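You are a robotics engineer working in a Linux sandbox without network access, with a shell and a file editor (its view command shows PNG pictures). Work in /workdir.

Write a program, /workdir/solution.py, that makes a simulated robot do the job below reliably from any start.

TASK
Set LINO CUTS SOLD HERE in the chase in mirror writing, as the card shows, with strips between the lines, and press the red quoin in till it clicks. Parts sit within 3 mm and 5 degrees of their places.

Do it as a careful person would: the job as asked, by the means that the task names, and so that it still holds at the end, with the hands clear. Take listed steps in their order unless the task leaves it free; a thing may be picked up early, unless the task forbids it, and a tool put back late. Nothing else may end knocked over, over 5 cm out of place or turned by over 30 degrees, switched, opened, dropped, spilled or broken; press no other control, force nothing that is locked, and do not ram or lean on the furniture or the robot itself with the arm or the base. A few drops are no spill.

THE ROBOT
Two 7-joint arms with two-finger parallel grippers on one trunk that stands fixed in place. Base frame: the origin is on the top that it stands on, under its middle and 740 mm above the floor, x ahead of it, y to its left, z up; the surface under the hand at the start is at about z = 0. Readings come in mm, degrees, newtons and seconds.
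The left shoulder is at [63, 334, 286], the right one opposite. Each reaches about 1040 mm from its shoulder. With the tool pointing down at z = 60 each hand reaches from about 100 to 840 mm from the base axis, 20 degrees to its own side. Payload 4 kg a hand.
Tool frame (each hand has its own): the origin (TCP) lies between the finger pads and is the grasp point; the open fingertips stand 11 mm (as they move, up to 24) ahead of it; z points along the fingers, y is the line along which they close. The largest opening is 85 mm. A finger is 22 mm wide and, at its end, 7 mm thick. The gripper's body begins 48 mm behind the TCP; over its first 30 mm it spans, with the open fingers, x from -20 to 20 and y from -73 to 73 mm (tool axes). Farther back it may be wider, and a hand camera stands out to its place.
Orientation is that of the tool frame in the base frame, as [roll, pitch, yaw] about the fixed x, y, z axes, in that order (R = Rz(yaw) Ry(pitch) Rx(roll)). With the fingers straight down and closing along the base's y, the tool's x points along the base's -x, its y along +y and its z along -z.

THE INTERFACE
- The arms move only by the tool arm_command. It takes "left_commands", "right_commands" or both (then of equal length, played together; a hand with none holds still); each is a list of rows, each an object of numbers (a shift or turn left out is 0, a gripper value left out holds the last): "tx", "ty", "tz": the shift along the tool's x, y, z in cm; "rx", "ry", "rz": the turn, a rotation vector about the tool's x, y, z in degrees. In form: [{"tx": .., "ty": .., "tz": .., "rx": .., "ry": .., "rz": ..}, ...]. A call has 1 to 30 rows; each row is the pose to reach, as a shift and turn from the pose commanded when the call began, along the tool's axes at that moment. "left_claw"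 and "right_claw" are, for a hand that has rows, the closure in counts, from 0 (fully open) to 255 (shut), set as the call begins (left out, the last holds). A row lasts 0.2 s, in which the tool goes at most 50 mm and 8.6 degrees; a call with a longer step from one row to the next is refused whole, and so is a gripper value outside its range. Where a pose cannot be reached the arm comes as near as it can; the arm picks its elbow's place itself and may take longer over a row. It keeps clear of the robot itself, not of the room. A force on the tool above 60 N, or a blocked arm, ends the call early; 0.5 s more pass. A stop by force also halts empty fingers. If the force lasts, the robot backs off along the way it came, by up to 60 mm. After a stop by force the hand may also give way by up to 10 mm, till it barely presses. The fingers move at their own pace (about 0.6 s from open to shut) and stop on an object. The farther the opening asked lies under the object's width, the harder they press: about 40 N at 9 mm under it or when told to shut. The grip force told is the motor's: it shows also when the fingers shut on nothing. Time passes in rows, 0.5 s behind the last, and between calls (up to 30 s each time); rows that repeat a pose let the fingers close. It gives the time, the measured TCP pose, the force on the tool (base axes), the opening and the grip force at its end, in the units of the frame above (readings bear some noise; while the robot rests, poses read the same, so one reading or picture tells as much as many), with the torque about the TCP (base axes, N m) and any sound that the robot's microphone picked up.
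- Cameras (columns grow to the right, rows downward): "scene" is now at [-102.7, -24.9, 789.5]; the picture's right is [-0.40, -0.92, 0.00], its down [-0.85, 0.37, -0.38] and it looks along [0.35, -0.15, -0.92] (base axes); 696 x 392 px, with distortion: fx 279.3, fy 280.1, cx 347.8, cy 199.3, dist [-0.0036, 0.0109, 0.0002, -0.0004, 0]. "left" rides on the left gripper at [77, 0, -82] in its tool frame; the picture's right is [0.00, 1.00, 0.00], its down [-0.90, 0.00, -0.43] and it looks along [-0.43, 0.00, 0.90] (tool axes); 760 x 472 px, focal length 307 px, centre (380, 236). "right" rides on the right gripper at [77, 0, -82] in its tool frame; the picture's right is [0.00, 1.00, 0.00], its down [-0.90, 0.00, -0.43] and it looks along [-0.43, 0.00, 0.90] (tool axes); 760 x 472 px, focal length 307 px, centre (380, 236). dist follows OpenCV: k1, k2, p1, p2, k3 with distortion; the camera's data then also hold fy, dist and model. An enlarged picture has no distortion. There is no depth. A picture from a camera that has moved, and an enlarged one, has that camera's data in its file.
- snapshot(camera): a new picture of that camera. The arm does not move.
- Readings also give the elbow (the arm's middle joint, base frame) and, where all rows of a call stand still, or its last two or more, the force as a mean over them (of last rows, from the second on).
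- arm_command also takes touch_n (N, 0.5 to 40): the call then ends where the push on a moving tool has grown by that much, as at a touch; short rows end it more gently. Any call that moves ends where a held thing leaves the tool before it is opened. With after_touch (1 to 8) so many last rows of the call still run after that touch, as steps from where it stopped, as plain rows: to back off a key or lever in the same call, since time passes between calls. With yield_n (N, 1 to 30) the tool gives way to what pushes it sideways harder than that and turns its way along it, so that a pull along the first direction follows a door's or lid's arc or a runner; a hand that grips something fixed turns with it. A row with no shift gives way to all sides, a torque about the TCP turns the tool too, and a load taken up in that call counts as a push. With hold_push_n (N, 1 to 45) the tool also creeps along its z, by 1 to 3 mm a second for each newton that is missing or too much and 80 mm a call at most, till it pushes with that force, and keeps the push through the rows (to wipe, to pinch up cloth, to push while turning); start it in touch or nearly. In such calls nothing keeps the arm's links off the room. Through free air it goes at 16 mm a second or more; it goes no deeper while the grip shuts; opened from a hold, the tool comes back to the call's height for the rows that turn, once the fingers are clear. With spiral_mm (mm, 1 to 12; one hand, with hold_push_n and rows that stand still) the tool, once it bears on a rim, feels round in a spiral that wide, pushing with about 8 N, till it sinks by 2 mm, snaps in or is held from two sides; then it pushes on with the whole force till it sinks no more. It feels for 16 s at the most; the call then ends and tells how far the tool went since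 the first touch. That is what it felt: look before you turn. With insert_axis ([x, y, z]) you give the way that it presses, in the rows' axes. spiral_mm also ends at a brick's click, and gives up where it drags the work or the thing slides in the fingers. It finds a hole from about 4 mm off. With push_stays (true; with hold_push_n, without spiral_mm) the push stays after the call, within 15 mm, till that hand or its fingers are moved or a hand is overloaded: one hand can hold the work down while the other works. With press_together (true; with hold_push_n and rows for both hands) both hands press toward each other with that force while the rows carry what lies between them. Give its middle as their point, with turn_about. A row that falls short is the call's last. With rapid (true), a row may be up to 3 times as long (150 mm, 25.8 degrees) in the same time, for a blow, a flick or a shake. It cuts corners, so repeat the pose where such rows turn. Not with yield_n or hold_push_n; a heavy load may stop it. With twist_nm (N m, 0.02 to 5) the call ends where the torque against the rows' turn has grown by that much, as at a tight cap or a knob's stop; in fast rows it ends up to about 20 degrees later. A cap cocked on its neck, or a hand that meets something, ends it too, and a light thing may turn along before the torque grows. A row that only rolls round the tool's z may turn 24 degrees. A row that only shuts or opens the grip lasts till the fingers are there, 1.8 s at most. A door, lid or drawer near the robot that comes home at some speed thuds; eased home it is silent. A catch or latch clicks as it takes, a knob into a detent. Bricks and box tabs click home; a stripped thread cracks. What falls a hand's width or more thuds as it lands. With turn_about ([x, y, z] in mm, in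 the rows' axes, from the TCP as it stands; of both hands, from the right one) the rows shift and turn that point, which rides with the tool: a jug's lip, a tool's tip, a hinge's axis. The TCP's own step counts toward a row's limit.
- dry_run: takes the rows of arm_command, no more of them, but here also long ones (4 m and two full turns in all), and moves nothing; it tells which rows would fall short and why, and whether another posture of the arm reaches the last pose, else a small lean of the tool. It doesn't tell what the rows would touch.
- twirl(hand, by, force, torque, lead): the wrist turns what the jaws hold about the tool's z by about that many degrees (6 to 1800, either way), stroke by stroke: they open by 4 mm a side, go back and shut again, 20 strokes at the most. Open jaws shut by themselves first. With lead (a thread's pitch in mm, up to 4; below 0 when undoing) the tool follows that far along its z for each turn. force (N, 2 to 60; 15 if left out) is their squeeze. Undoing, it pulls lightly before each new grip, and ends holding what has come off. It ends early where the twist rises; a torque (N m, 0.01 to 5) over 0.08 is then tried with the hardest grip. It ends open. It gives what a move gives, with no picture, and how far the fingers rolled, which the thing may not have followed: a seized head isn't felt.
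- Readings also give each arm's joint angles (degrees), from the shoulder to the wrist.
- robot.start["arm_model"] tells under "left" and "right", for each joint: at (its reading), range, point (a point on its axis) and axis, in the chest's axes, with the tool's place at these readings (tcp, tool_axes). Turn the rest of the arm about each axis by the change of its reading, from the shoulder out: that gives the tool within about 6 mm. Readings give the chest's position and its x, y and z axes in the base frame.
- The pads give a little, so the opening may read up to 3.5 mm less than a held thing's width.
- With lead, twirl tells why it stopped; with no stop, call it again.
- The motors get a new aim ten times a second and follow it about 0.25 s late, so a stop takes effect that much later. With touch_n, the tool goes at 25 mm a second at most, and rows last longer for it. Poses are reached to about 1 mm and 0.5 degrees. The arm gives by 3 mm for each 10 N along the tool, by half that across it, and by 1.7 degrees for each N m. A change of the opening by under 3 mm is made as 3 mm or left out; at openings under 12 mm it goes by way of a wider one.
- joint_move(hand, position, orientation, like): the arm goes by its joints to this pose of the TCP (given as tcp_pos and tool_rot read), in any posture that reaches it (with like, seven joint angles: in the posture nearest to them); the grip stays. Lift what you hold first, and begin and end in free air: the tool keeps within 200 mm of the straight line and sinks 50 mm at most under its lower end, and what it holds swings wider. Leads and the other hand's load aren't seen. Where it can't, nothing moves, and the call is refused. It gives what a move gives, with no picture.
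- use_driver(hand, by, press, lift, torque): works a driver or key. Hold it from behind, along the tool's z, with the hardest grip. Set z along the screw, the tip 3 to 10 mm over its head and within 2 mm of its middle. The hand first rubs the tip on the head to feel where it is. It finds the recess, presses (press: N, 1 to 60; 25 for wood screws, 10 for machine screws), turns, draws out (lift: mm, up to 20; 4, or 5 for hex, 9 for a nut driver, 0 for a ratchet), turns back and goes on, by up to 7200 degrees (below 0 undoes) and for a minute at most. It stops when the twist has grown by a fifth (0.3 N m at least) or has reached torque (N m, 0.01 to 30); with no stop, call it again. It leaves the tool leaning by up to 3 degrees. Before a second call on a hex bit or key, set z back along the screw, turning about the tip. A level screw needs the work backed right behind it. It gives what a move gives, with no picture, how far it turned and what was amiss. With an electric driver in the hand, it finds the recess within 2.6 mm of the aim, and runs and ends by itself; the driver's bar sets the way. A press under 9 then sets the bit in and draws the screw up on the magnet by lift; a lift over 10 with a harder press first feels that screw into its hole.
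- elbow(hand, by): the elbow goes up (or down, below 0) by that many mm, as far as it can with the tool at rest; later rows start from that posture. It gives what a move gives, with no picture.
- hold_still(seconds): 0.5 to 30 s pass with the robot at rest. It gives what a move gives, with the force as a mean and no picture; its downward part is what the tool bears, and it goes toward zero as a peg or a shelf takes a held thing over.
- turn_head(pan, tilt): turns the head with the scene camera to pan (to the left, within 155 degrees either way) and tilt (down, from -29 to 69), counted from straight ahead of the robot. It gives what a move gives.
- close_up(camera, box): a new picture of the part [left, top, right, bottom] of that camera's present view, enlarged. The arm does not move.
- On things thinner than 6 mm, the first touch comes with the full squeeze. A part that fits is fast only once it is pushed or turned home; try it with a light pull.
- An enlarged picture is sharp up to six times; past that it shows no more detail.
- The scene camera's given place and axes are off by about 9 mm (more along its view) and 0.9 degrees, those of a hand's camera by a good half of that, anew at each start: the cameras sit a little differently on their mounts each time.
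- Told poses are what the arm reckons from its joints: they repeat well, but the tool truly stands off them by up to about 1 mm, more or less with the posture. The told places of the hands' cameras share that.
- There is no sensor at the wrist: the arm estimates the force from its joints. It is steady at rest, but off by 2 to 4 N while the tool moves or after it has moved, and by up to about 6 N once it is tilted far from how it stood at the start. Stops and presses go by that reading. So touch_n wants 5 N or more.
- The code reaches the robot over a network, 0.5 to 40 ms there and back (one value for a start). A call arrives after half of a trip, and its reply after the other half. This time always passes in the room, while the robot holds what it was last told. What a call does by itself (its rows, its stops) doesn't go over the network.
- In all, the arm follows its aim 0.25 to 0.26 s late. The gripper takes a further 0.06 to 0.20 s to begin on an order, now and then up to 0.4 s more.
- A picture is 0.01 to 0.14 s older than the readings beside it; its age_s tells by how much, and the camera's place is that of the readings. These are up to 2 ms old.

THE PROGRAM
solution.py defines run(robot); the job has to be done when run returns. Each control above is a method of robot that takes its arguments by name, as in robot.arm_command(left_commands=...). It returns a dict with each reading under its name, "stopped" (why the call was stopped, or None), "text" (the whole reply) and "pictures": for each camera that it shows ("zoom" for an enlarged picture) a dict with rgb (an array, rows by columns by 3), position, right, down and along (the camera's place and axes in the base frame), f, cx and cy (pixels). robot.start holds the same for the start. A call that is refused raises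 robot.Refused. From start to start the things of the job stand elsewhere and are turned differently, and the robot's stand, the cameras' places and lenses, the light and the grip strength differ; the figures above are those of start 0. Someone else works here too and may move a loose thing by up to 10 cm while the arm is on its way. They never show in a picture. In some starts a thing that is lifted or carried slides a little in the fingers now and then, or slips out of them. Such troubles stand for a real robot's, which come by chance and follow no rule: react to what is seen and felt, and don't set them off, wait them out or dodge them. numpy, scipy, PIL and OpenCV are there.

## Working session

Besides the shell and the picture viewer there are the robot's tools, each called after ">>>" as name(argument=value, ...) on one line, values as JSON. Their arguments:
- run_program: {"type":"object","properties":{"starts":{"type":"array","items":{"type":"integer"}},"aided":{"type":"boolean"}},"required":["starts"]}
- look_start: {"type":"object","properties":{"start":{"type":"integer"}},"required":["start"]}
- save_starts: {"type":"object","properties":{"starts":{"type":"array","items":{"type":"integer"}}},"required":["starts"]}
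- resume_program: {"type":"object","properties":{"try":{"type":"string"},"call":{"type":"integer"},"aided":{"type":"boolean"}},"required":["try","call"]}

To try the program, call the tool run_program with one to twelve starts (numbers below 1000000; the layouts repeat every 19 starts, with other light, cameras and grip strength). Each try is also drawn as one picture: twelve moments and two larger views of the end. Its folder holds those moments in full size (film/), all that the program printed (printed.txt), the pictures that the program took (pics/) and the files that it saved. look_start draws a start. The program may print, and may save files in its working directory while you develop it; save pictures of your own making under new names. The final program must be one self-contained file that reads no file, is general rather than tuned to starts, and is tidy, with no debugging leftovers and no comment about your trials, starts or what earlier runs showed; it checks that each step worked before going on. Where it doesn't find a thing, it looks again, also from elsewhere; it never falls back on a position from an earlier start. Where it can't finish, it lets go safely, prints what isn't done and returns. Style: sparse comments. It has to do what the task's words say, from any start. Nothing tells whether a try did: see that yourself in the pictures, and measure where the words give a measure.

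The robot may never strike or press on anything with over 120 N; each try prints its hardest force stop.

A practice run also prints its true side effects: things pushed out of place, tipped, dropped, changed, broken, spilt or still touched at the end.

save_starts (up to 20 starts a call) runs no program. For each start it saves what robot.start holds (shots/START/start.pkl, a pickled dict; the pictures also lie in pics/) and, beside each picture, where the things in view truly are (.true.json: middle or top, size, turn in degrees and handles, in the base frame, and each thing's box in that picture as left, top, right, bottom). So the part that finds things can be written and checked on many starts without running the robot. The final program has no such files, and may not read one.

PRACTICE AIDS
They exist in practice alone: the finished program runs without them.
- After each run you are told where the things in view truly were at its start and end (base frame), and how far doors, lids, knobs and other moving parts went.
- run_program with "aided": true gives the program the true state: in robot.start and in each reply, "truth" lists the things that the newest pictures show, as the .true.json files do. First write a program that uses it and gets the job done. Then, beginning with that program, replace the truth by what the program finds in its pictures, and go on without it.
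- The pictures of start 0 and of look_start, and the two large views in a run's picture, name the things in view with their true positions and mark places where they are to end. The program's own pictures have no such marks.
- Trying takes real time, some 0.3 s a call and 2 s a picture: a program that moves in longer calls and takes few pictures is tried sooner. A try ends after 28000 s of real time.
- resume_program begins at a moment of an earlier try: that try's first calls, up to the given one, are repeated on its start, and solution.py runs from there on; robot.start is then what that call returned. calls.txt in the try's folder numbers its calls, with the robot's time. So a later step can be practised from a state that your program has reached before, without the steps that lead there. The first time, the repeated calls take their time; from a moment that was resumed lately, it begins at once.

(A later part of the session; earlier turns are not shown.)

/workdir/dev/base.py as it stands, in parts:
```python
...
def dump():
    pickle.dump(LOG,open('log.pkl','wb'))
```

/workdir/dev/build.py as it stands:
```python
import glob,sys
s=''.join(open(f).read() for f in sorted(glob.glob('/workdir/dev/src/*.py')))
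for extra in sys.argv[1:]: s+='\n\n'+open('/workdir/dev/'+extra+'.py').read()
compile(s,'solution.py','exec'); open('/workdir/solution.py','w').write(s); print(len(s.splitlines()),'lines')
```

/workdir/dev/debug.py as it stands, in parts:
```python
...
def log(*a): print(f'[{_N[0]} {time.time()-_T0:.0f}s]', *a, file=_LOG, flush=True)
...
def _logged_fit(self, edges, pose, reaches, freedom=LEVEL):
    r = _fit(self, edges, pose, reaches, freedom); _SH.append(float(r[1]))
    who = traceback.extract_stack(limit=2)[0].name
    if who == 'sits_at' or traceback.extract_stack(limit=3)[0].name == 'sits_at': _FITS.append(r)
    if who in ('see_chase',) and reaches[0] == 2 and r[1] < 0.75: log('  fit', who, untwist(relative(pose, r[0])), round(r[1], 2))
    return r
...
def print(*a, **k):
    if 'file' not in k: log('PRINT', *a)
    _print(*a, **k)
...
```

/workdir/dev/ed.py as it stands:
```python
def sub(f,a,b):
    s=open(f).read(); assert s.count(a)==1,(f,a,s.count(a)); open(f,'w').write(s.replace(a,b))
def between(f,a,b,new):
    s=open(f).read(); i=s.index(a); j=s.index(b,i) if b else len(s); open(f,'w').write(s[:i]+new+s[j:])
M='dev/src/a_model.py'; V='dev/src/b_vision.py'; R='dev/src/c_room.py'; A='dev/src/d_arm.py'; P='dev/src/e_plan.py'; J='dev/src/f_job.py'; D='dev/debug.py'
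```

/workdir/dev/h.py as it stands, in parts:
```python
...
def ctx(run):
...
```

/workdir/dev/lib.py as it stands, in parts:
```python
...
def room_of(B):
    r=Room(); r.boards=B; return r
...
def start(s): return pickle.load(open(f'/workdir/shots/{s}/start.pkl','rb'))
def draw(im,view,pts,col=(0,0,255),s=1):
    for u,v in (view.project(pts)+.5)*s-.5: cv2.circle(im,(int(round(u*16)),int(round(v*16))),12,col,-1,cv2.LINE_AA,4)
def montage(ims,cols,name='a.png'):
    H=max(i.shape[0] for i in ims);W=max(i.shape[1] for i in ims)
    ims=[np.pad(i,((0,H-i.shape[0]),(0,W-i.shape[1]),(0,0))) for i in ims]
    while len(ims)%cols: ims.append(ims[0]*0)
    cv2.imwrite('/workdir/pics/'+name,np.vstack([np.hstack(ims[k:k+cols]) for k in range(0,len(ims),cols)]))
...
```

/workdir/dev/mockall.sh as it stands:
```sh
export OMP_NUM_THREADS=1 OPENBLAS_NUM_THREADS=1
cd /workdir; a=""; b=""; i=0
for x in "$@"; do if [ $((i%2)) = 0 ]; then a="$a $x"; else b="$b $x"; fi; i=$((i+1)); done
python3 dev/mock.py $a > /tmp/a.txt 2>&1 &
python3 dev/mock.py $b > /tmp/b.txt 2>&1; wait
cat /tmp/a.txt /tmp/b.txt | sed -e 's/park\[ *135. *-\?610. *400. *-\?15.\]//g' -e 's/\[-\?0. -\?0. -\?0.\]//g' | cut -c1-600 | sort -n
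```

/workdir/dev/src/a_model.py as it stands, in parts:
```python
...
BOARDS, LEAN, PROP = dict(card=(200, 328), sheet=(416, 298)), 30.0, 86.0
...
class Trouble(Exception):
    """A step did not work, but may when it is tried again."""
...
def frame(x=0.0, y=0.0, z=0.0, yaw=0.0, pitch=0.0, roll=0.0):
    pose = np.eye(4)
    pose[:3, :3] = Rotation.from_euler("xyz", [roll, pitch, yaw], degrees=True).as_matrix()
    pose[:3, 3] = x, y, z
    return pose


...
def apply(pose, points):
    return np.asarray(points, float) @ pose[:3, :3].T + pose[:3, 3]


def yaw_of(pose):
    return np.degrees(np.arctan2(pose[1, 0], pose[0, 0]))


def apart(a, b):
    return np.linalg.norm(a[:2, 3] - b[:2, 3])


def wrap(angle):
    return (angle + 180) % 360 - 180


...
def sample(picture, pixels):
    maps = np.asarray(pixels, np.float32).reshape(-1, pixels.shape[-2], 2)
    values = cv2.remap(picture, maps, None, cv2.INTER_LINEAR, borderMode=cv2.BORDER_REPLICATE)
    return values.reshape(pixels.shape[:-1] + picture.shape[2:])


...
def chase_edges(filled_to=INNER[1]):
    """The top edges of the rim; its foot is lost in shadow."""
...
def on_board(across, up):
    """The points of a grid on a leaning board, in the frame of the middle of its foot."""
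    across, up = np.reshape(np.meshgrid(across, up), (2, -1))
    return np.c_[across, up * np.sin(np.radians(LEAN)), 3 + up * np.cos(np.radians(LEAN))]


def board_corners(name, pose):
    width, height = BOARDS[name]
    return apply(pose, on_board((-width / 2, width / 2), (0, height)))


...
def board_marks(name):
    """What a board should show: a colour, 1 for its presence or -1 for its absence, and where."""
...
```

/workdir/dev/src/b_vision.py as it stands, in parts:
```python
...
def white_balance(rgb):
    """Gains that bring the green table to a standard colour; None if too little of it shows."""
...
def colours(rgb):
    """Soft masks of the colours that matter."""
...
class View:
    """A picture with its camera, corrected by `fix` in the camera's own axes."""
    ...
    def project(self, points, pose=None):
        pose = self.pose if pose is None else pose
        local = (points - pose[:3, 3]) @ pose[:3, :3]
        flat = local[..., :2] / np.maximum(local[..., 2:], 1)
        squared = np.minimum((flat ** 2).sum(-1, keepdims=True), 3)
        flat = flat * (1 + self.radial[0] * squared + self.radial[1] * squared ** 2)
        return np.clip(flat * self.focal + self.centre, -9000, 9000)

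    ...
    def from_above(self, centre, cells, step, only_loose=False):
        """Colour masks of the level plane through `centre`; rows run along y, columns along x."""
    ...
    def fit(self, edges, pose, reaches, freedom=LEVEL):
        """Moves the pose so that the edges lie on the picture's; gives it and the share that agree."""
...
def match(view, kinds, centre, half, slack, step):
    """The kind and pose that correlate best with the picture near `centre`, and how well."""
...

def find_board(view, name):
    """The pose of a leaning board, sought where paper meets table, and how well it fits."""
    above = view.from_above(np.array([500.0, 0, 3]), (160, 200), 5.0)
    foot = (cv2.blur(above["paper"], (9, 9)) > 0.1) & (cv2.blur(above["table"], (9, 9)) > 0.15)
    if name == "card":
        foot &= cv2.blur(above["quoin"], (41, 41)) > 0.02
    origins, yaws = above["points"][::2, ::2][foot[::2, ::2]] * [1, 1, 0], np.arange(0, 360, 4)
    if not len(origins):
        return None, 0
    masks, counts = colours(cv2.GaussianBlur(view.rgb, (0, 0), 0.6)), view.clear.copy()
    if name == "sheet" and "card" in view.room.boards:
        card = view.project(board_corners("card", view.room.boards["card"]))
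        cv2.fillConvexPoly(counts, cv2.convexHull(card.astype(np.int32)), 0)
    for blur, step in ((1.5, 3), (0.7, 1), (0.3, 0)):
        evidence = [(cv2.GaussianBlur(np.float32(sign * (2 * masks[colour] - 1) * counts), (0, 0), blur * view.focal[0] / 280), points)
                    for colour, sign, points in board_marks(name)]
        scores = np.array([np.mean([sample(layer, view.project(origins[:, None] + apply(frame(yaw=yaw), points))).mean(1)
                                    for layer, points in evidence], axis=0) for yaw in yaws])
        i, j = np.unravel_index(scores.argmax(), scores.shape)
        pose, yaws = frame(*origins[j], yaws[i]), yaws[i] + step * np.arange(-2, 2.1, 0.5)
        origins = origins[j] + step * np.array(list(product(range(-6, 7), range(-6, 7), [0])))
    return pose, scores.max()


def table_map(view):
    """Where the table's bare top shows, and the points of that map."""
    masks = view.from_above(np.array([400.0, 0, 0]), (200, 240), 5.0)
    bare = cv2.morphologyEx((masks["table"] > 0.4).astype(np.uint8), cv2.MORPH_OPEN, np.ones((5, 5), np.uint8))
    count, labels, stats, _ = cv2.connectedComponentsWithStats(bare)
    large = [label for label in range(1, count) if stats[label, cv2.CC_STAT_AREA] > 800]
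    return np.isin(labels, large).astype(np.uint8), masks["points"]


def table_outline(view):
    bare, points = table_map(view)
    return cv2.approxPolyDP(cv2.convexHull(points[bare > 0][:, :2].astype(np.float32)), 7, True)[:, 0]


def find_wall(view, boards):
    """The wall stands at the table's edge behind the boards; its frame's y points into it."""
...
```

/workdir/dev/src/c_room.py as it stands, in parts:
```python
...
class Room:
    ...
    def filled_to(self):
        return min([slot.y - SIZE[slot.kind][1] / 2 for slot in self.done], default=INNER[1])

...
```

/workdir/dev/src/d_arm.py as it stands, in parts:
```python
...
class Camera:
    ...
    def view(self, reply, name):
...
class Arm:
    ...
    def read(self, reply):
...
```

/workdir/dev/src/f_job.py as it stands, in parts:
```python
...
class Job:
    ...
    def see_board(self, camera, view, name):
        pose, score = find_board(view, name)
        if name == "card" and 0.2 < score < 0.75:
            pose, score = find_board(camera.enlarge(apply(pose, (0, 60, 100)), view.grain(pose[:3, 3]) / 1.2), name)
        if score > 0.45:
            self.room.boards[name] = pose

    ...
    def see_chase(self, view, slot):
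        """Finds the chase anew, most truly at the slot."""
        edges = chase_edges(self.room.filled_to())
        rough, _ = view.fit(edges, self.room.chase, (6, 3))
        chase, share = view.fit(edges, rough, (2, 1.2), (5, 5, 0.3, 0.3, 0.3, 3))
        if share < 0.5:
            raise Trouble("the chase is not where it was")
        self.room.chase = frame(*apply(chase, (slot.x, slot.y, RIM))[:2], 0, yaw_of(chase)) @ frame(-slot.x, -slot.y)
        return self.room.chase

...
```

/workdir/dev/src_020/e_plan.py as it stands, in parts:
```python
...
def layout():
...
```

```bash
cd /workdir; ls -la dev/world13.pkl dev/world2.pkl dev/oldworld2 | head; cat > dev/t45.py <<'E'
exec(open('/workdir/dev/lib.py').read())
ims=[]
for s in (5056,5006,5044,5010,5015,5011):
    d=start(s); B0,W0,O0,_=pickle.load(open(f'/workdir/dev/world{s%19}.pkl','rb'))
    p=d['pictures']['scene']; B={}; v=View(p,np.zeros(6),white_balance(p['rgb']),room_of(B)); im=v.rgb.clip(0,255).astype(np.uint8)[:,:,::-1].copy()
    for n in BOARDS:
        b,sc=find_board(v,n)
        if sc>.4: B[n]=b; draw(im,v,apply(b,on_board(np.linspace(-1,1,9)*BOARDS[n][0]/2,np.linspace(0,BOARDS[n][1],2))))
    w=find_wall(v,B); line=np.c_[np.arange(-1500,1500,20),np.zeros((150,2))]
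    draw(im,v,apply(w,line),(255,0,0)); draw(im,v,apply(W0,line),(0,255,255))
    print(s,{k:np.r_[b[:2,3],yaw_of(b)].round() for k,b in B.items()},w[:2,3],yaw_of(w),W0[:2,3],yaw_of(W0)); ims.append(im)
montage(ims,2)
E
python3 dev/t45.py; grep -h "get_bearings ->" runs/016_start{2,9,13}/log.txt runs/020_start{18,14}/log.txt | sed 's/.*boards//'
```

```text
-rw-r--r-- 1 agent agent 3750 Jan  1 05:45 dev/world13.pkl
-rw-r--r-- 1 agent agent 3396 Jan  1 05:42 dev/world2.pkl

dev/oldworld2:
total 84
drwxr-xr-x  2 agent agent 4096 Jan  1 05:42 .
drwxr-xr-x 10 agent agent 4096 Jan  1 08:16 ..
-rw-r--r--  1 agent agent 4064 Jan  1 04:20 world0.pkl
-rw-r--r--  1 agent agent 3564 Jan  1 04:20 world1.pkl
-rw-r--r--  1 agent agent 3232 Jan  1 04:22 world10.pkl
5056 {'card': array([865., 200.,  -0.]), 'sheet': array([468., 214.,   0.])} [ -3.95 452.06] 0.5 [  0. 685.] 0.0
5006 {'card': array([815., 187.,   0.]), 'sheet': array([531., 189.,   0.])} [  0. 450.] 0.0 [ -7.4  848.35] 0.5
5044 {'sheet': array([139., 387., 151.])} [   6.97 -399.1 ] -179.0 [ -7.4  848.35] 0.5
5010 {'card': array([ 828., -316.,  -46.]), 'sheet': array([526.,   5., -35.])} [433.64 441.28] -44.5 [216.04 974.48] -12.499999999999979
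5015 {'card': array([ 642., -161.,  -46.]), 'sheet': array([462.,  85., -47.])} [438.09 430.51] -45.5 [430.82 864.08] -26.500000000000025
5011 {'card': array([ 433., -193.,  -89.]), 'sheet': array([467., 119., -92.])} [690.   0.] -89.99999999999999 [790.  -0.] -90.00000000000003
 {'sheet': array([454. , 214. ,   0. ,  -0.5]), 'card': array([846. , 194. ,   0. ,  -1.5])} wall [  4.  453.9   0.   -0.5]
 {'sheet': array([558. , 198. ,   0. ,  -0.5]), 'card': array([836., 192.,   0.,  -3.])} wall [  4.  459.3   0.   -0.5]
 {'sheet': array([508.,   8.,   0., -37.]), 'card': array([ 800., -314.,    0.,  -47.])} wall [431.  423.5   0.  -45.5]
 {'card': array([ 660., -173.,    0.,  -46.]), 'sheet': array([473. ,  71. ,   0. , -46.5])} wall [430. 430.   0. -45.]
 {'card': array([ 441., -190.,    0.,  -91.]), 'sheet': array([475. , 120. ,   0. , -91.5])} wall [700.   0.   0. -90.]
```

View /workdir/pics/a.png

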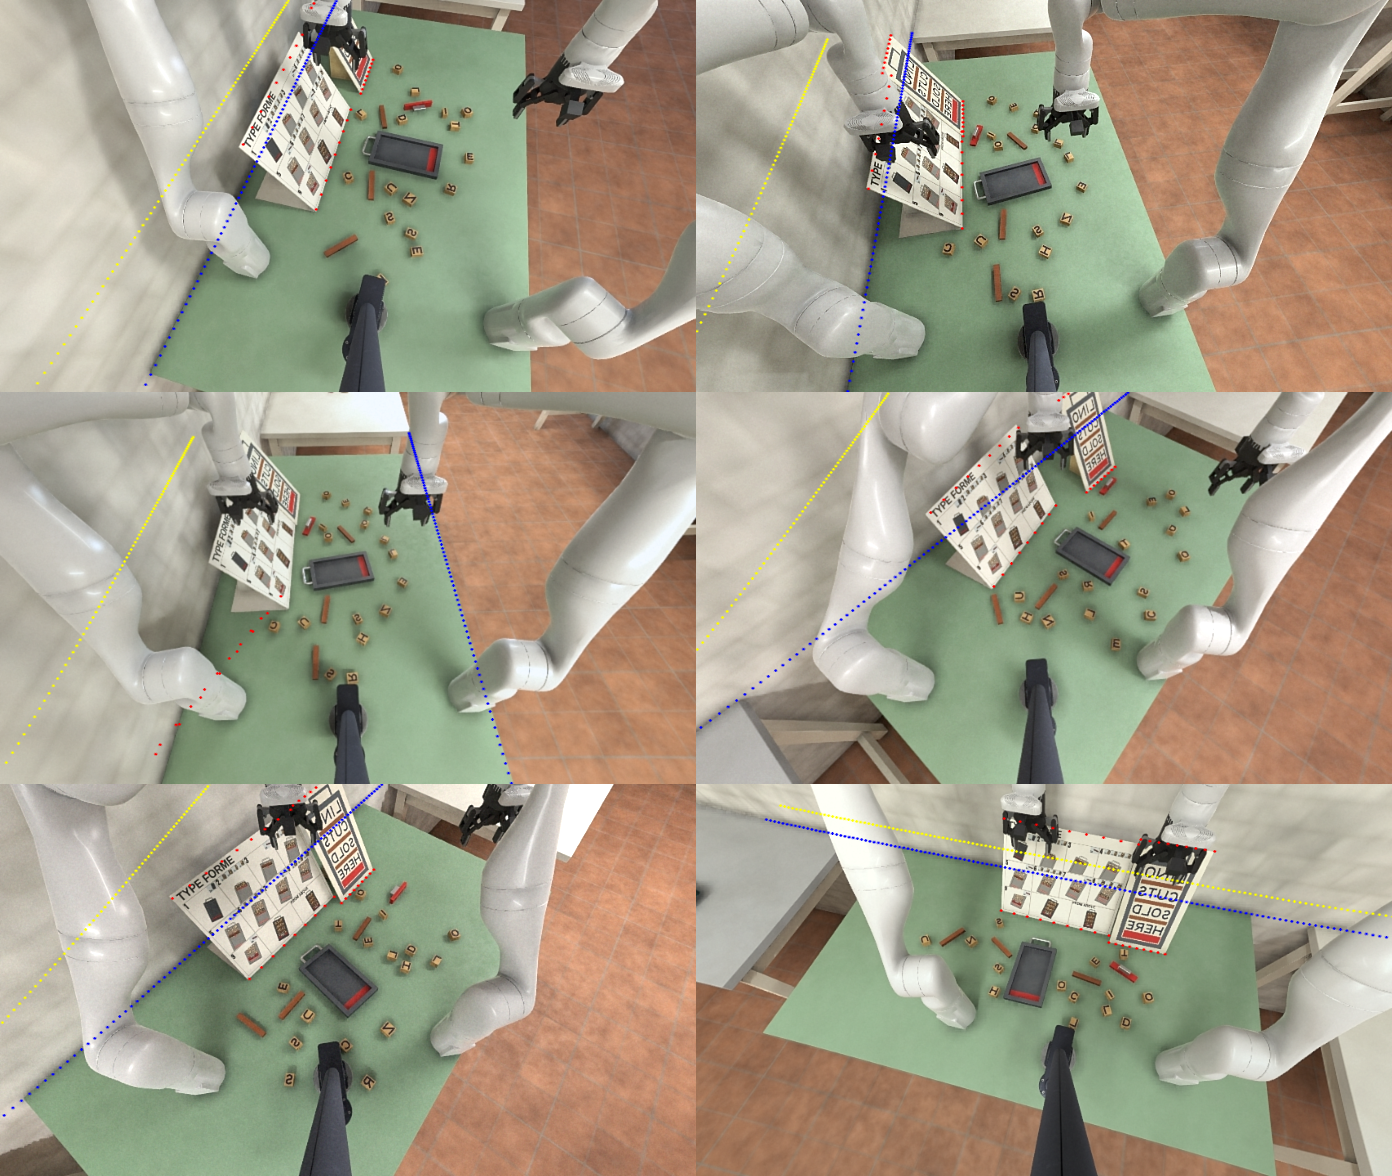

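```bash
cd /workdir; cat > dev/t46.py <<'E'
exec(open('/workdir/dev/lib.py').read())
ims=[]
for s in (5044,5032,5086):
    d=start(s); B0,W0,O0,_=pickle.load(open(f'/workdir/dev/world{s%19}.pkl','rb'))
    p=d['pictures']['scene']; B={}; v=View(p,np.zeros(6),white_balance(p['rgb']),room_of(B)); im=v.rgb.clip(0,255).astype(np.uint8)[:,:,::-1].copy()
    masks=colours(cv2.GaussianBlur(v.rgb,(0,0),.6)); best=(0,)
    for dx,dy,dw in product(range(-40,41,4),range(-40,41,3),(-2,-1,0,1,2)):
        b=B0['sheet']@frame(dx,dy,0,dw); sc=[sample(np.float32(sg*(2*masks[c]-1)),v.project(apply(b,pts))).mean() for c,sg,pts in board_marks('sheet')]
        if np.mean(sc)>best[0]: best=(np.mean(sc),np.round(sc,2),b)
    print(s,best[:2],find_board(v,'sheet')[1])
    for c,sg,pts in board_marks('sheet'): draw(im,v,apply(best[2],pts),(0,0,255) if sg>0 else (255,0,0))
    ims+=[im,np.dstack([masks['paper']*255,masks['table']*255,masks['paper']*255]).astype(np.uint8)]
montage(ims,2)
E
python3 dev/t46.py
```

```text
5044 (np.float32(0.66355634), array([ 0.94,  0.83,  0.66, -0.93,  1.  ,  0.87,  0.99,  0.94], dtype=float32)) 0.43625957
5032 (np.float32(0.6154053), array([ 0.99,  0.98,  0.67,  0.32,  1.  , -1.  ,  0.96,  1.  ], dtype=float32)) 0.620735
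5086 (np.float32(0.6415032), array([ 0.75,  0.82,  0.95, -0.54,  0.55,  0.84,  1.  ,  0.77], dtype=float32)) 0.6419772
```

View /workdir/pics/a.png

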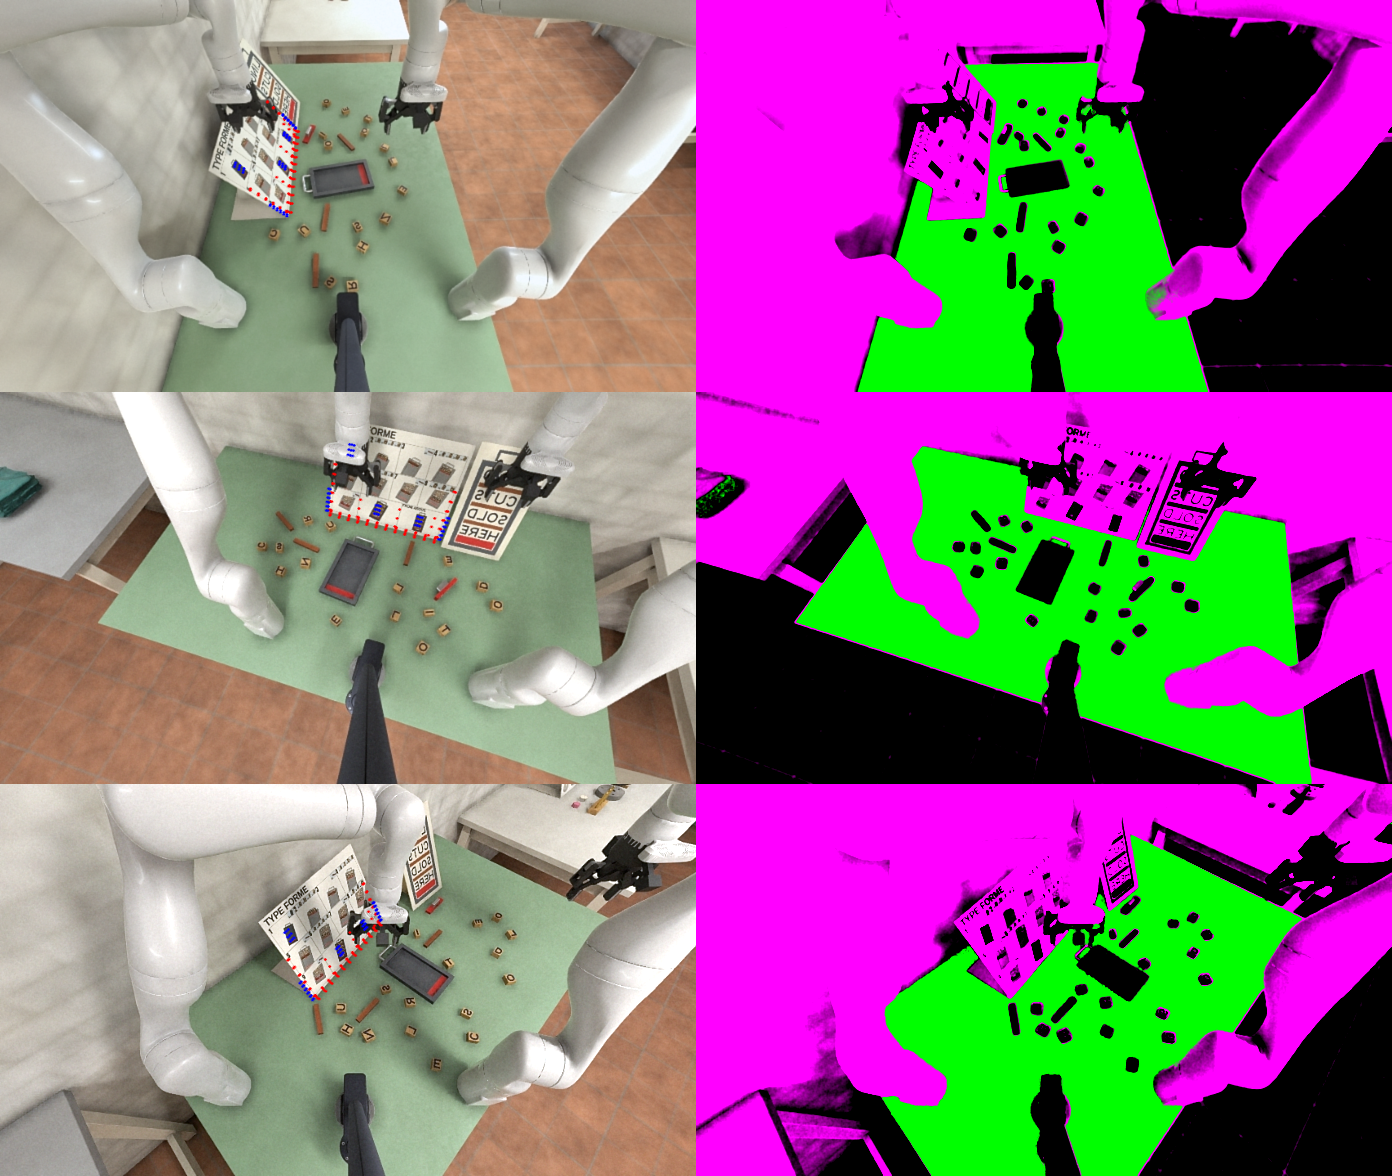

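```bash
cd /workdir; cat > /tmp/e4.py <<'E'
exec(open('dev/ed.py').read())
between(V,'def find_board(','def table_map(','''def find_board(view, name):
    """The pose of a leaning board, sought where paper meets table, and how well it fits."""
    above = view.from_above(np.array([500.0, 0, 3]), (160, 200), 5.0)
    foot = (cv2.blur(above["paper"], (9, 9)) > 0.1) & (cv2.blur(above["table"], (9, 9)) > 0.15)
    if name == "card":
        foot &= cv2.blur(above["quoin"], (41, 41)) > 0.02
    places = above["points"][::2, ::2][foot[::2, ::2]] * [1, 1, 0]
    masks, counts = colours(cv2.GaussianBlur(view.rgb, (0, 0), 0.6)), view.clear.copy()
    if name == "sheet" and "card" in view.room.boards:
        card = view.project(board_corners("card", view.room.boards["card"]))
        cv2.fillConvexPoly(counts, cv2.convexHull(card.astype(np.int32)), 0)

    def scores(origins, yaws, blur):
        total, marks = 0, board_marks(name)
        for colour, sign, points in marks:
            layer = np.float32(sign * (2 * masks[colour] - 1) * counts)
            layer = cv2.GaussianBlur(layer, (0, 0), blur * view.focal[0] / 280)
            pixels = (view.project(origins[:, None] + apply(frame(yaw=yaw), points)) for yaw in yaws)
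            total = total + np.array([sample(layer, some).mean(1) for some in pixels]) / len(marks)
        return total

    def refined(origin, yaw):
        for blur, step in ((0.7, 3), (0.3, 1)):
            origins = origin + step * np.array(list(product(range(-6, 7), range(-6, 7), [0])))
            yaws = yaw + step * np.arange(-2, 2.1, 0.5)
            fine = scores(origins, yaws, blur)
            row, column = np.unravel_index(fine.argmax(), fine.shape)
            origin, yaw = origins[column], yaws[row]
        return frame(*origin, yaw), fine.max()

    found = [(None, 0)]
    if len(places):
        coarse = scores(places, np.arange(0, 360, 4), 1.5)
        for _ in range(6):
            row, column = np.unravel_index(coarse.argmax(), coarse.shape)
            found.append(refined(places[column], 4 * row))
            coarse[:, np.linalg.norm(places - places[column], axis=1) < 50] = -1
    return max(found, key=lambda result: result[1])


''')
E
python3 /tmp/e4.py; cat > dev/t47.py <<'E'
exec(open('/workdir/dev/lib.py').read())
cv2.setNumThreads(1)
src=open('/workdir/dev/src/b_vision.py').read(); i=src.index('def find_board'); j=src.index('def table_map')
exec(src[i:j].replace('return max(found, key=lambda result: result[1])','return found[1:]'))
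for s in map(int,sys.argv[1:]):
    d=start(s); B0,W0,O0,_=pickle.load(open(f'/workdir/dev/world{s%19}.pkl','rb'))
    if 'card' not in B0: B0['card']=frame(*{2:(842,190),9:(847,191),12:(806,182),17:(838,195)}[s%19])
    p=d['pictures']['scene']; B={}; v=View(p,np.zeros(6),white_balance(p['rgb']),room_of(B)); out=[s,s%19]
    for n in BOARDS:
        F=find_board(v,n); near=lambda b: apart(b,B0[n])<65 and abs(wrap(yaw_of(b)-yaw_of(B0[n])))<8
        t=max([(sc,k) for k,(b,sc) in enumerate(F) if near(b)],default=(0,-1)); f=max([sc for b,sc in F if not near(b)],default=0); ff=max([sc for b,sc in F if apart(b,B0[n])>200],default=0)
        out+=[round(float(t[0]),2),t[1],round(float(f),2),round(float(ff),2)]
        b,sc=max(F,key=lambda r:r[1],default=(0,0))
        if sc>.45: B[n]=b
    print(*out,flush=True)
E
export OMP_NUM_THREADS=1 OPENBLAS_NUM_THREADS=1; time (python3 dev/t47.py $(seq 5000 5049) > /tmp/a.txt 2>&1 &  python3 dev/t47.py $(seq 5050 5099) > /tmp/b.txt 2>&1; wait); cat /tmp/a.txt /tmp/b.txt > /tmp/c.txt; python3 - <<'E'
import numpy as np
np.set_printoptions(suppress=True,precision=2,linewidth=200)
A=np.loadtxt('/tmp/c.txt'); print(np.percentile(A[:,2:],[0,5,25,50,95,100],axis=0))
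print(A[(A[:,4]>A[:,2])&(A[:,4]>.3)|(A[:,8]>A[:,6]-.12)|(A[:,7]!=0)])
E
```

```text
[[ 0.   -1.   -0.06 -0.1   0.62  0.    0.42  0.42]
 [ 0.   -1.    0.01 -0.05  0.7   0.    0.43  0.42]
 [ 0.48  0.    0.15  0.    0.8   0.    0.45  0.45]
 [ 0.84  0.    0.2   0.    0.86  0.    0.47  0.46]
 [ 0.97  1.    0.44  0.13  0.93  0.    0.52  0.51]
 [ 0.98  5.    0.47  0.15  0.96  4.    0.66  0.66]]
[[5044.      9.      0.29    1.      0.12    0.      0.67    4.      0.5     0.5 ]]
real	1m54.865s
user	3m43.526s
sys	0m1.765s
```

```bash
cd /workdir; cat > /tmp/e5.py <<'E'
exec(open('dev/ed.py').read())
sub(J,'''        if score > 0.45:
            self.room.boards[name] = pose''','''        if score > dict(card=0.45, sheet=0.58)[name]:
            self.room.boards[name] = pose''')
E
python3 /tmp/e5.py; python3 - <<'E'
exec(open('/workdir/dev/lib.py').read())
for s in range(19):
    f=f'/workdir/dev/world{s}.pkl'; B0,W0,O0,parts=pickle.load(open(f,'rb'))
    d=start(s); p=d['pictures']['scene']; B={}; v=View(p,np.zeros(6),white_balance(p['rgb']),room_of(B))
    for n in BOARDS:
        b,sc=find_board(v,n)
        if sc>.45: B[n]=b
    if 'card' in B0 and 'card' not in B: B['card']=B0['card']
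    W=find_wall(v,B); pickle.dump((B,W,table_outline(v),parts),open(f,'wb')); print(s,list(B),W[:2,3].round(),yaw_of(W).round(1),len(parts))
E
time bash dev/mockall.sh $(seq 0 18)
```

```text
0 ['card', 'sheet'] [790.   0.] -90.0 20
1 ['card', 'sheet'] [764.   7.] -89.5 17
2 ['sheet'] [  0. 455.] 0.0 17
3 ['card', 'sheet'] [720.   0.] -90.0 15
4 ['card', 'sheet'] [769. -20.] -91.5 18
5 ['card', 'sheet'] [775.   0.] -90.0 16
6 ['card', 'sheet'] [765.  -0.] -90.0 18
7 ['card', 'sheet'] [752.  -7.] -90.5 16
8 ['card', 'sheet'] [759. -20.] -91.5 17
9 ['sheet'] [  4. 449.] -0.5 17
10 ['card', 'sheet'] [743.  -6.] -90.5 15
11 ['card', 'sheet'] [773.  -7.] -90.5 16
12 ['sheet'] [  8. 456.] -1.0 18
13 ['card', 'sheet'] [441. 433.] -45.5 18
14 ['card', 'sheet'] [675.   6.] -89.5 18
15 ['card', 'sheet'] [780.  -0.] -90.0 17
16 ['card', 'sheet'] [758.  13.] -89.0 17
17 ['sheet'] [ 12. 470.] -1.5 20
18 ['card', 'sheet'] [423. 430.] -44.5 19
0   park[164. 716. 380. -15.] park[ 164. -716.  380.   15.] cal5 cal5 lL/10 lL lI/10 lI rN/10 rN lO ls rC rU lT rS rs rS rO rO rL/20 rL rD rs - lE lR lE rq | rows 3036 calls 339 cpu 32
1  [ 0. 30.  0.] park[164. 716. 380. -15.] park[ 164. -716.  380.   15.] cal5 cal5 rL rI lN lO ls rC/22 rC lU rT/10 rT rS rs rS/10 rS rO rL rD ls lH lE - - lq/30 lq | rows 2810 calls 323 cpu 29
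2 [  0. -30. -30.] [ 0. 30.  0.] park[799. 200. 470.  80.] park[ 164. -716.  380.   15.] cal5 rL/20 rL rI rN rO rs rC rU rT rS rs rs rS rO/50 rO rL/20 rL rD rs/10 rs - rE rR - - | rows 2464 calls 304 cpu 19
3   park[164. 716. 380. -15.] park[ 164. -716.  380.   15.] cal5 cal5 - - rN rO/20 lO ls lC lU rT lS ls lS/20 lS rO/10 lO - rD ls lH/10 lH lE lR - rq lq/45 lq | rows 2969 calls 352 cpu 56
4   park[164. 716. 380. -15.] park[ 164. -716.  380.   15.] cal5 cal5 rL lI lN rO ls lC/10 lC lU rT rS ls rS/10 lS rO lO rL/10 lL lD ls/10 ls - lE lR - rq lq | rows 3238 calls 350 cpu 38
5   park[164. 716. 380. -15.] park[ 164. -716.  380.   15.] cal5 cal5 rL - rN rO rs rC/10 rC lU - lS ls lS rO lO rL/10 lL - rs ls rH/10 lH rE lE lR - rq lq | rows 3020 calls 345 cpu 45
6  [ -0. -60.   0.] park[164. 716. 380. -15.] park[ 164. -716.  380.   15.] cal5 cal5 rL rI lN lO ls lC/10 lC lU rT lS rs rS/10 rS rO lL lD ls rH rE - - rq | rows 2694 calls 300 cpu 21
7   park[164. 716. 380. -15.] park[ 164. -716.  380.   15.] cal5 cal5 rL rI lN lO rs lC rU/10 rU rT rS rs rS lO/30 rO lL rD/10 rD ls - rE - - lq/30 lq | rows 2947 calls 341 cpu 29
8   park[164. 716. 380. -15.] park[ 164. -716.  380.   15.] cal5 cal5 lL/10 lL rO/14 rI/14 rI rN/10 rN rO ls lC lU rT/20 rT rS ls lS lO/40 lO - rD ls lH lE lR - lq/45 lq | rows 3193 calls 379 cpu 55
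9 [ 30. -30.   0.] [-30.   0.   0.] park[784. 136. 470.  75.] park[ 164. -716.  380.   15.] cal5 rL rI/20 rI rN rO rs rC rC rU rT/20 rT rS rs rS/10 rS rO/60 rO rL rD rs - rE - - rq/22 rq | rows 2713 calls 331 cpu 27
10  [-30.  60.   0.] park[164. 716. 380. -15.] park[ 164. -716.  380.   15.] cal5 cal5 rL rI lN lN lO ls lC rU lT/10 lT lS rs rS lO/20 rO rL/20 rL rD ls - - - - lq/30 lq | rows 2992 calls 349 cpu 43
11   park[164. 716. 380. -15.] park[ 164. -716.  380.   15.] cal5 cal5 rL rI rN rO rs rC rU lT/10 lT lS ls rS/10 lS rO/20 lO lL lD rs - rE - - lq/45 lq | rows 2697 calls 310 cpu 35
12 [ -0. -30.   0.] [ 0. 30.  0.] park[927. 177. 470.  80.] park[ 164. -716.  380.   15.] cal5 rL rI/20 rI rN rO rs rC rU rT rS rs rS rO/30 rO rL/50 rL rD rs rH rE rR - - | rows 2348 calls 309 cpu 26
13   park[333. 231. 400.  70.] park[ 164. -716.  380.   15.] cal5 cal5 rL rI lN rO rs lC/10 rC rU rT rS rs lS rO lL rD ls - rE lR - rq | rows 2456 calls 335 cpu 16
14  [ 0. 30.  0.] park[164. 716. 380. -15.] park[ 164. -716.  380.   15.] cal5 cal5 lL lI lN rO rs rC lU lT rT rS rs lS lO lL/10 rL lD/10 rD rs - rE - - rq/6 | rows 2771 calls 296 cpu 28
15   park[164. 716. 380. -15.] park[ 164. -716.  380.   15.] cal5 cal5 rL lI lN rO rs lC/10 lC lU lT rS rs rS lO/10 lO - lD ls lH rE/10 lE lR - lq/45 lq | rows 2785 calls 338 cpu 41
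16  [-0. 90. -0.] park[164. 716. 380. -15.] park[ 164. -716.  380.   15.] cal5 cal5 rL lI rN rO rs lC lU lT lS ls - lO/10 rO rL rD rs rH rE lR - rq/30 rq | rows 2694 calls 304 cpu 24
17 [  0. -30.   0.] [ 0. 30.  0.] park[937. 253. 470.  85.] park[ 164. -716.  380.   15.] cal5 rL rI/20 rI rN rO rs rC rU rT/40 rT rS rs rS rO rL/20 rL rD/10 rD rs rH rE rR - rL/30 rq/31 rq | rows 3069 calls 398 cpu 32
18   park[423. 161. 380.  65.] park[ 164. -716.  380.   15.] cal5 cal5 lL rI lN/20 lN rO rs lC/20 lC rU rT rS/20 rS rs lS/30 lS rO rL/10 rL rD rs lH lE - lE rq/45 lq | rows 3075 calls 458 cpu 44
real	5m29.959s
user	10m26.998s
sys	0m4.309s
```

```bash
cd /workdir; cat > dev/t48.py <<'E'
exec(open('/workdir/dev/h.py').read())
cv2.setNumThreads(1)
for run in sys.argv[1:]:
    C=ctx(run); L=C['L']; slots=layout(); n=0; chase=C['chase']; res=[]
    for l in L:
        m=re.match(r'\[(\d+) .*HELD later',l)
        if m and n<20:
            call=int(m[1])-1
            if 'zoom' in C['M'].get(call,'zoom'): continue
            v,_=C['view'](call); C['room'].done=slots[:n]; e=chase_edges(C['room'].filled_to()); ends=e[e[:,3]!=0]
            out=[]
            for sh in (0,55,-55):
                rough,_=v.fit(e,chase@frame(y=sh),(6,3)); c,s=v.fit(e,rough,(2,1.2),(5,5,.3,.3,.3,3)); out+=[s,v.fit(ends,c,(1.2,),(0,)*6)[1]]
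            res.append(out); n+=1
    R=np.array(res); print(run,len(R),'true min',R[:,:2].min(0),'shifted max',R[:,2:].max(0),'pass',[(R[:,k]>.5).sum() for k in(2,4)],[((R[:,k]>.5)&(R[:,k+1]>.3)).sum() for k in(2,4)],flush=True)
E
export OMP_NUM_THREADS=1 OPENBLAS_NUM_THREADS=1; (python3 dev/t48.py 019_start{5,6,11,14,15} > /tmp/a.txt 2>&1 &  python3 dev/t48.py 019_start{16,19,21,22,28} > /tmp/b.txt 2>&1; wait); cat /tmp/a.txt /tmp/b.txt
```

```text
019_start5 20 true min [0.74 0.77] shifted max [0.63 0.32 0.78 0.  ] pass [np.int64(6), np.int64(7)] [np.int64(1), np.int64(0)]
019_start6 20 true min [0.85 0.77] shifted max [0.6  0.   0.78 0.  ] pass [np.int64(5), np.int64(8)] [np.int64(0), np.int64(0)]
019_start11 20 true min [0.82 0.83] shifted max [0.66 0.33 0.83 0.  ] pass [np.int64(7), np.int64(5)] [np.int64(1), np.int64(0)]
019_start14 20 true min [0.71 0.87] shifted max [0.59 0.   0.82 0.  ] pass [np.int64(2), np.int64(8)] [np.int64(0), np.int64(0)]
019_start15 20 true min [0.66 0.82] shifted max [0.58 0.   0.86 0.  ] pass [np.int64(3), np.int64(9)] [np.int64(0), np.int64(0)]
019_start16 20 true min [0.83 0.79] shifted max [0.69 0.37 0.85 0.1 ] pass [np.int64(3), np.int64(10)] [np.int64(1), np.int64(0)]
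019_start19 20 true min [0.82 0.8 ] shifted max [0.6  0.39 0.71 0.  ] pass [np.int64(6), np.int64(8)] [np.int64(1), np.int64(0)]
019_start21 20 true min [0.8  0.76] shifted max [0.63 0.32 0.78 0.  ] pass [np.int64(7), np.int64(8)] [np.int64(1), np.int64(0)]
019_start22 20 true min [0.69 0.77] shifted max [0.63 0.37 0.83 0.31] pass [np.int64(5), np.int64(6)] [np.int64(1), np.int64(1)]
019_start28 20 true min [0.54 0.73] shifted max [0.7  0.41 0.7  0.  ] pass [np.int64(3), np.int64(4)] [np.int64(1), np.int64(0)]
```

```bash
cd /workdir; cat > /tmp/e6.py <<'E'
exec(open('dev/ed.py').read())
sub(J,'''        if share < 0.5:
            raise Trouble("the chase is not where it was")''','''        _, ends = view.fit(edges[edges[:, 3] != 0], chase, (1.2,), np.zeros(6))
        if share < 0.42 or ends < 0.48:
            raise Trouble("the chase is not where it was")''')
sub(D,"if who in ('see_chase',) and reaches[0] == 2 and r[1] < 0.75: log('  fit', who,","if who in ('see_chase',) and reaches[0] <= 2 and r[1] < 0.68: log('  fit', who, reaches,")
E
python3 /tmp/e6.py; cp -r dev/src dev/src_021; python3 dev/build.py debug drops
```

```text
1967 lines
```

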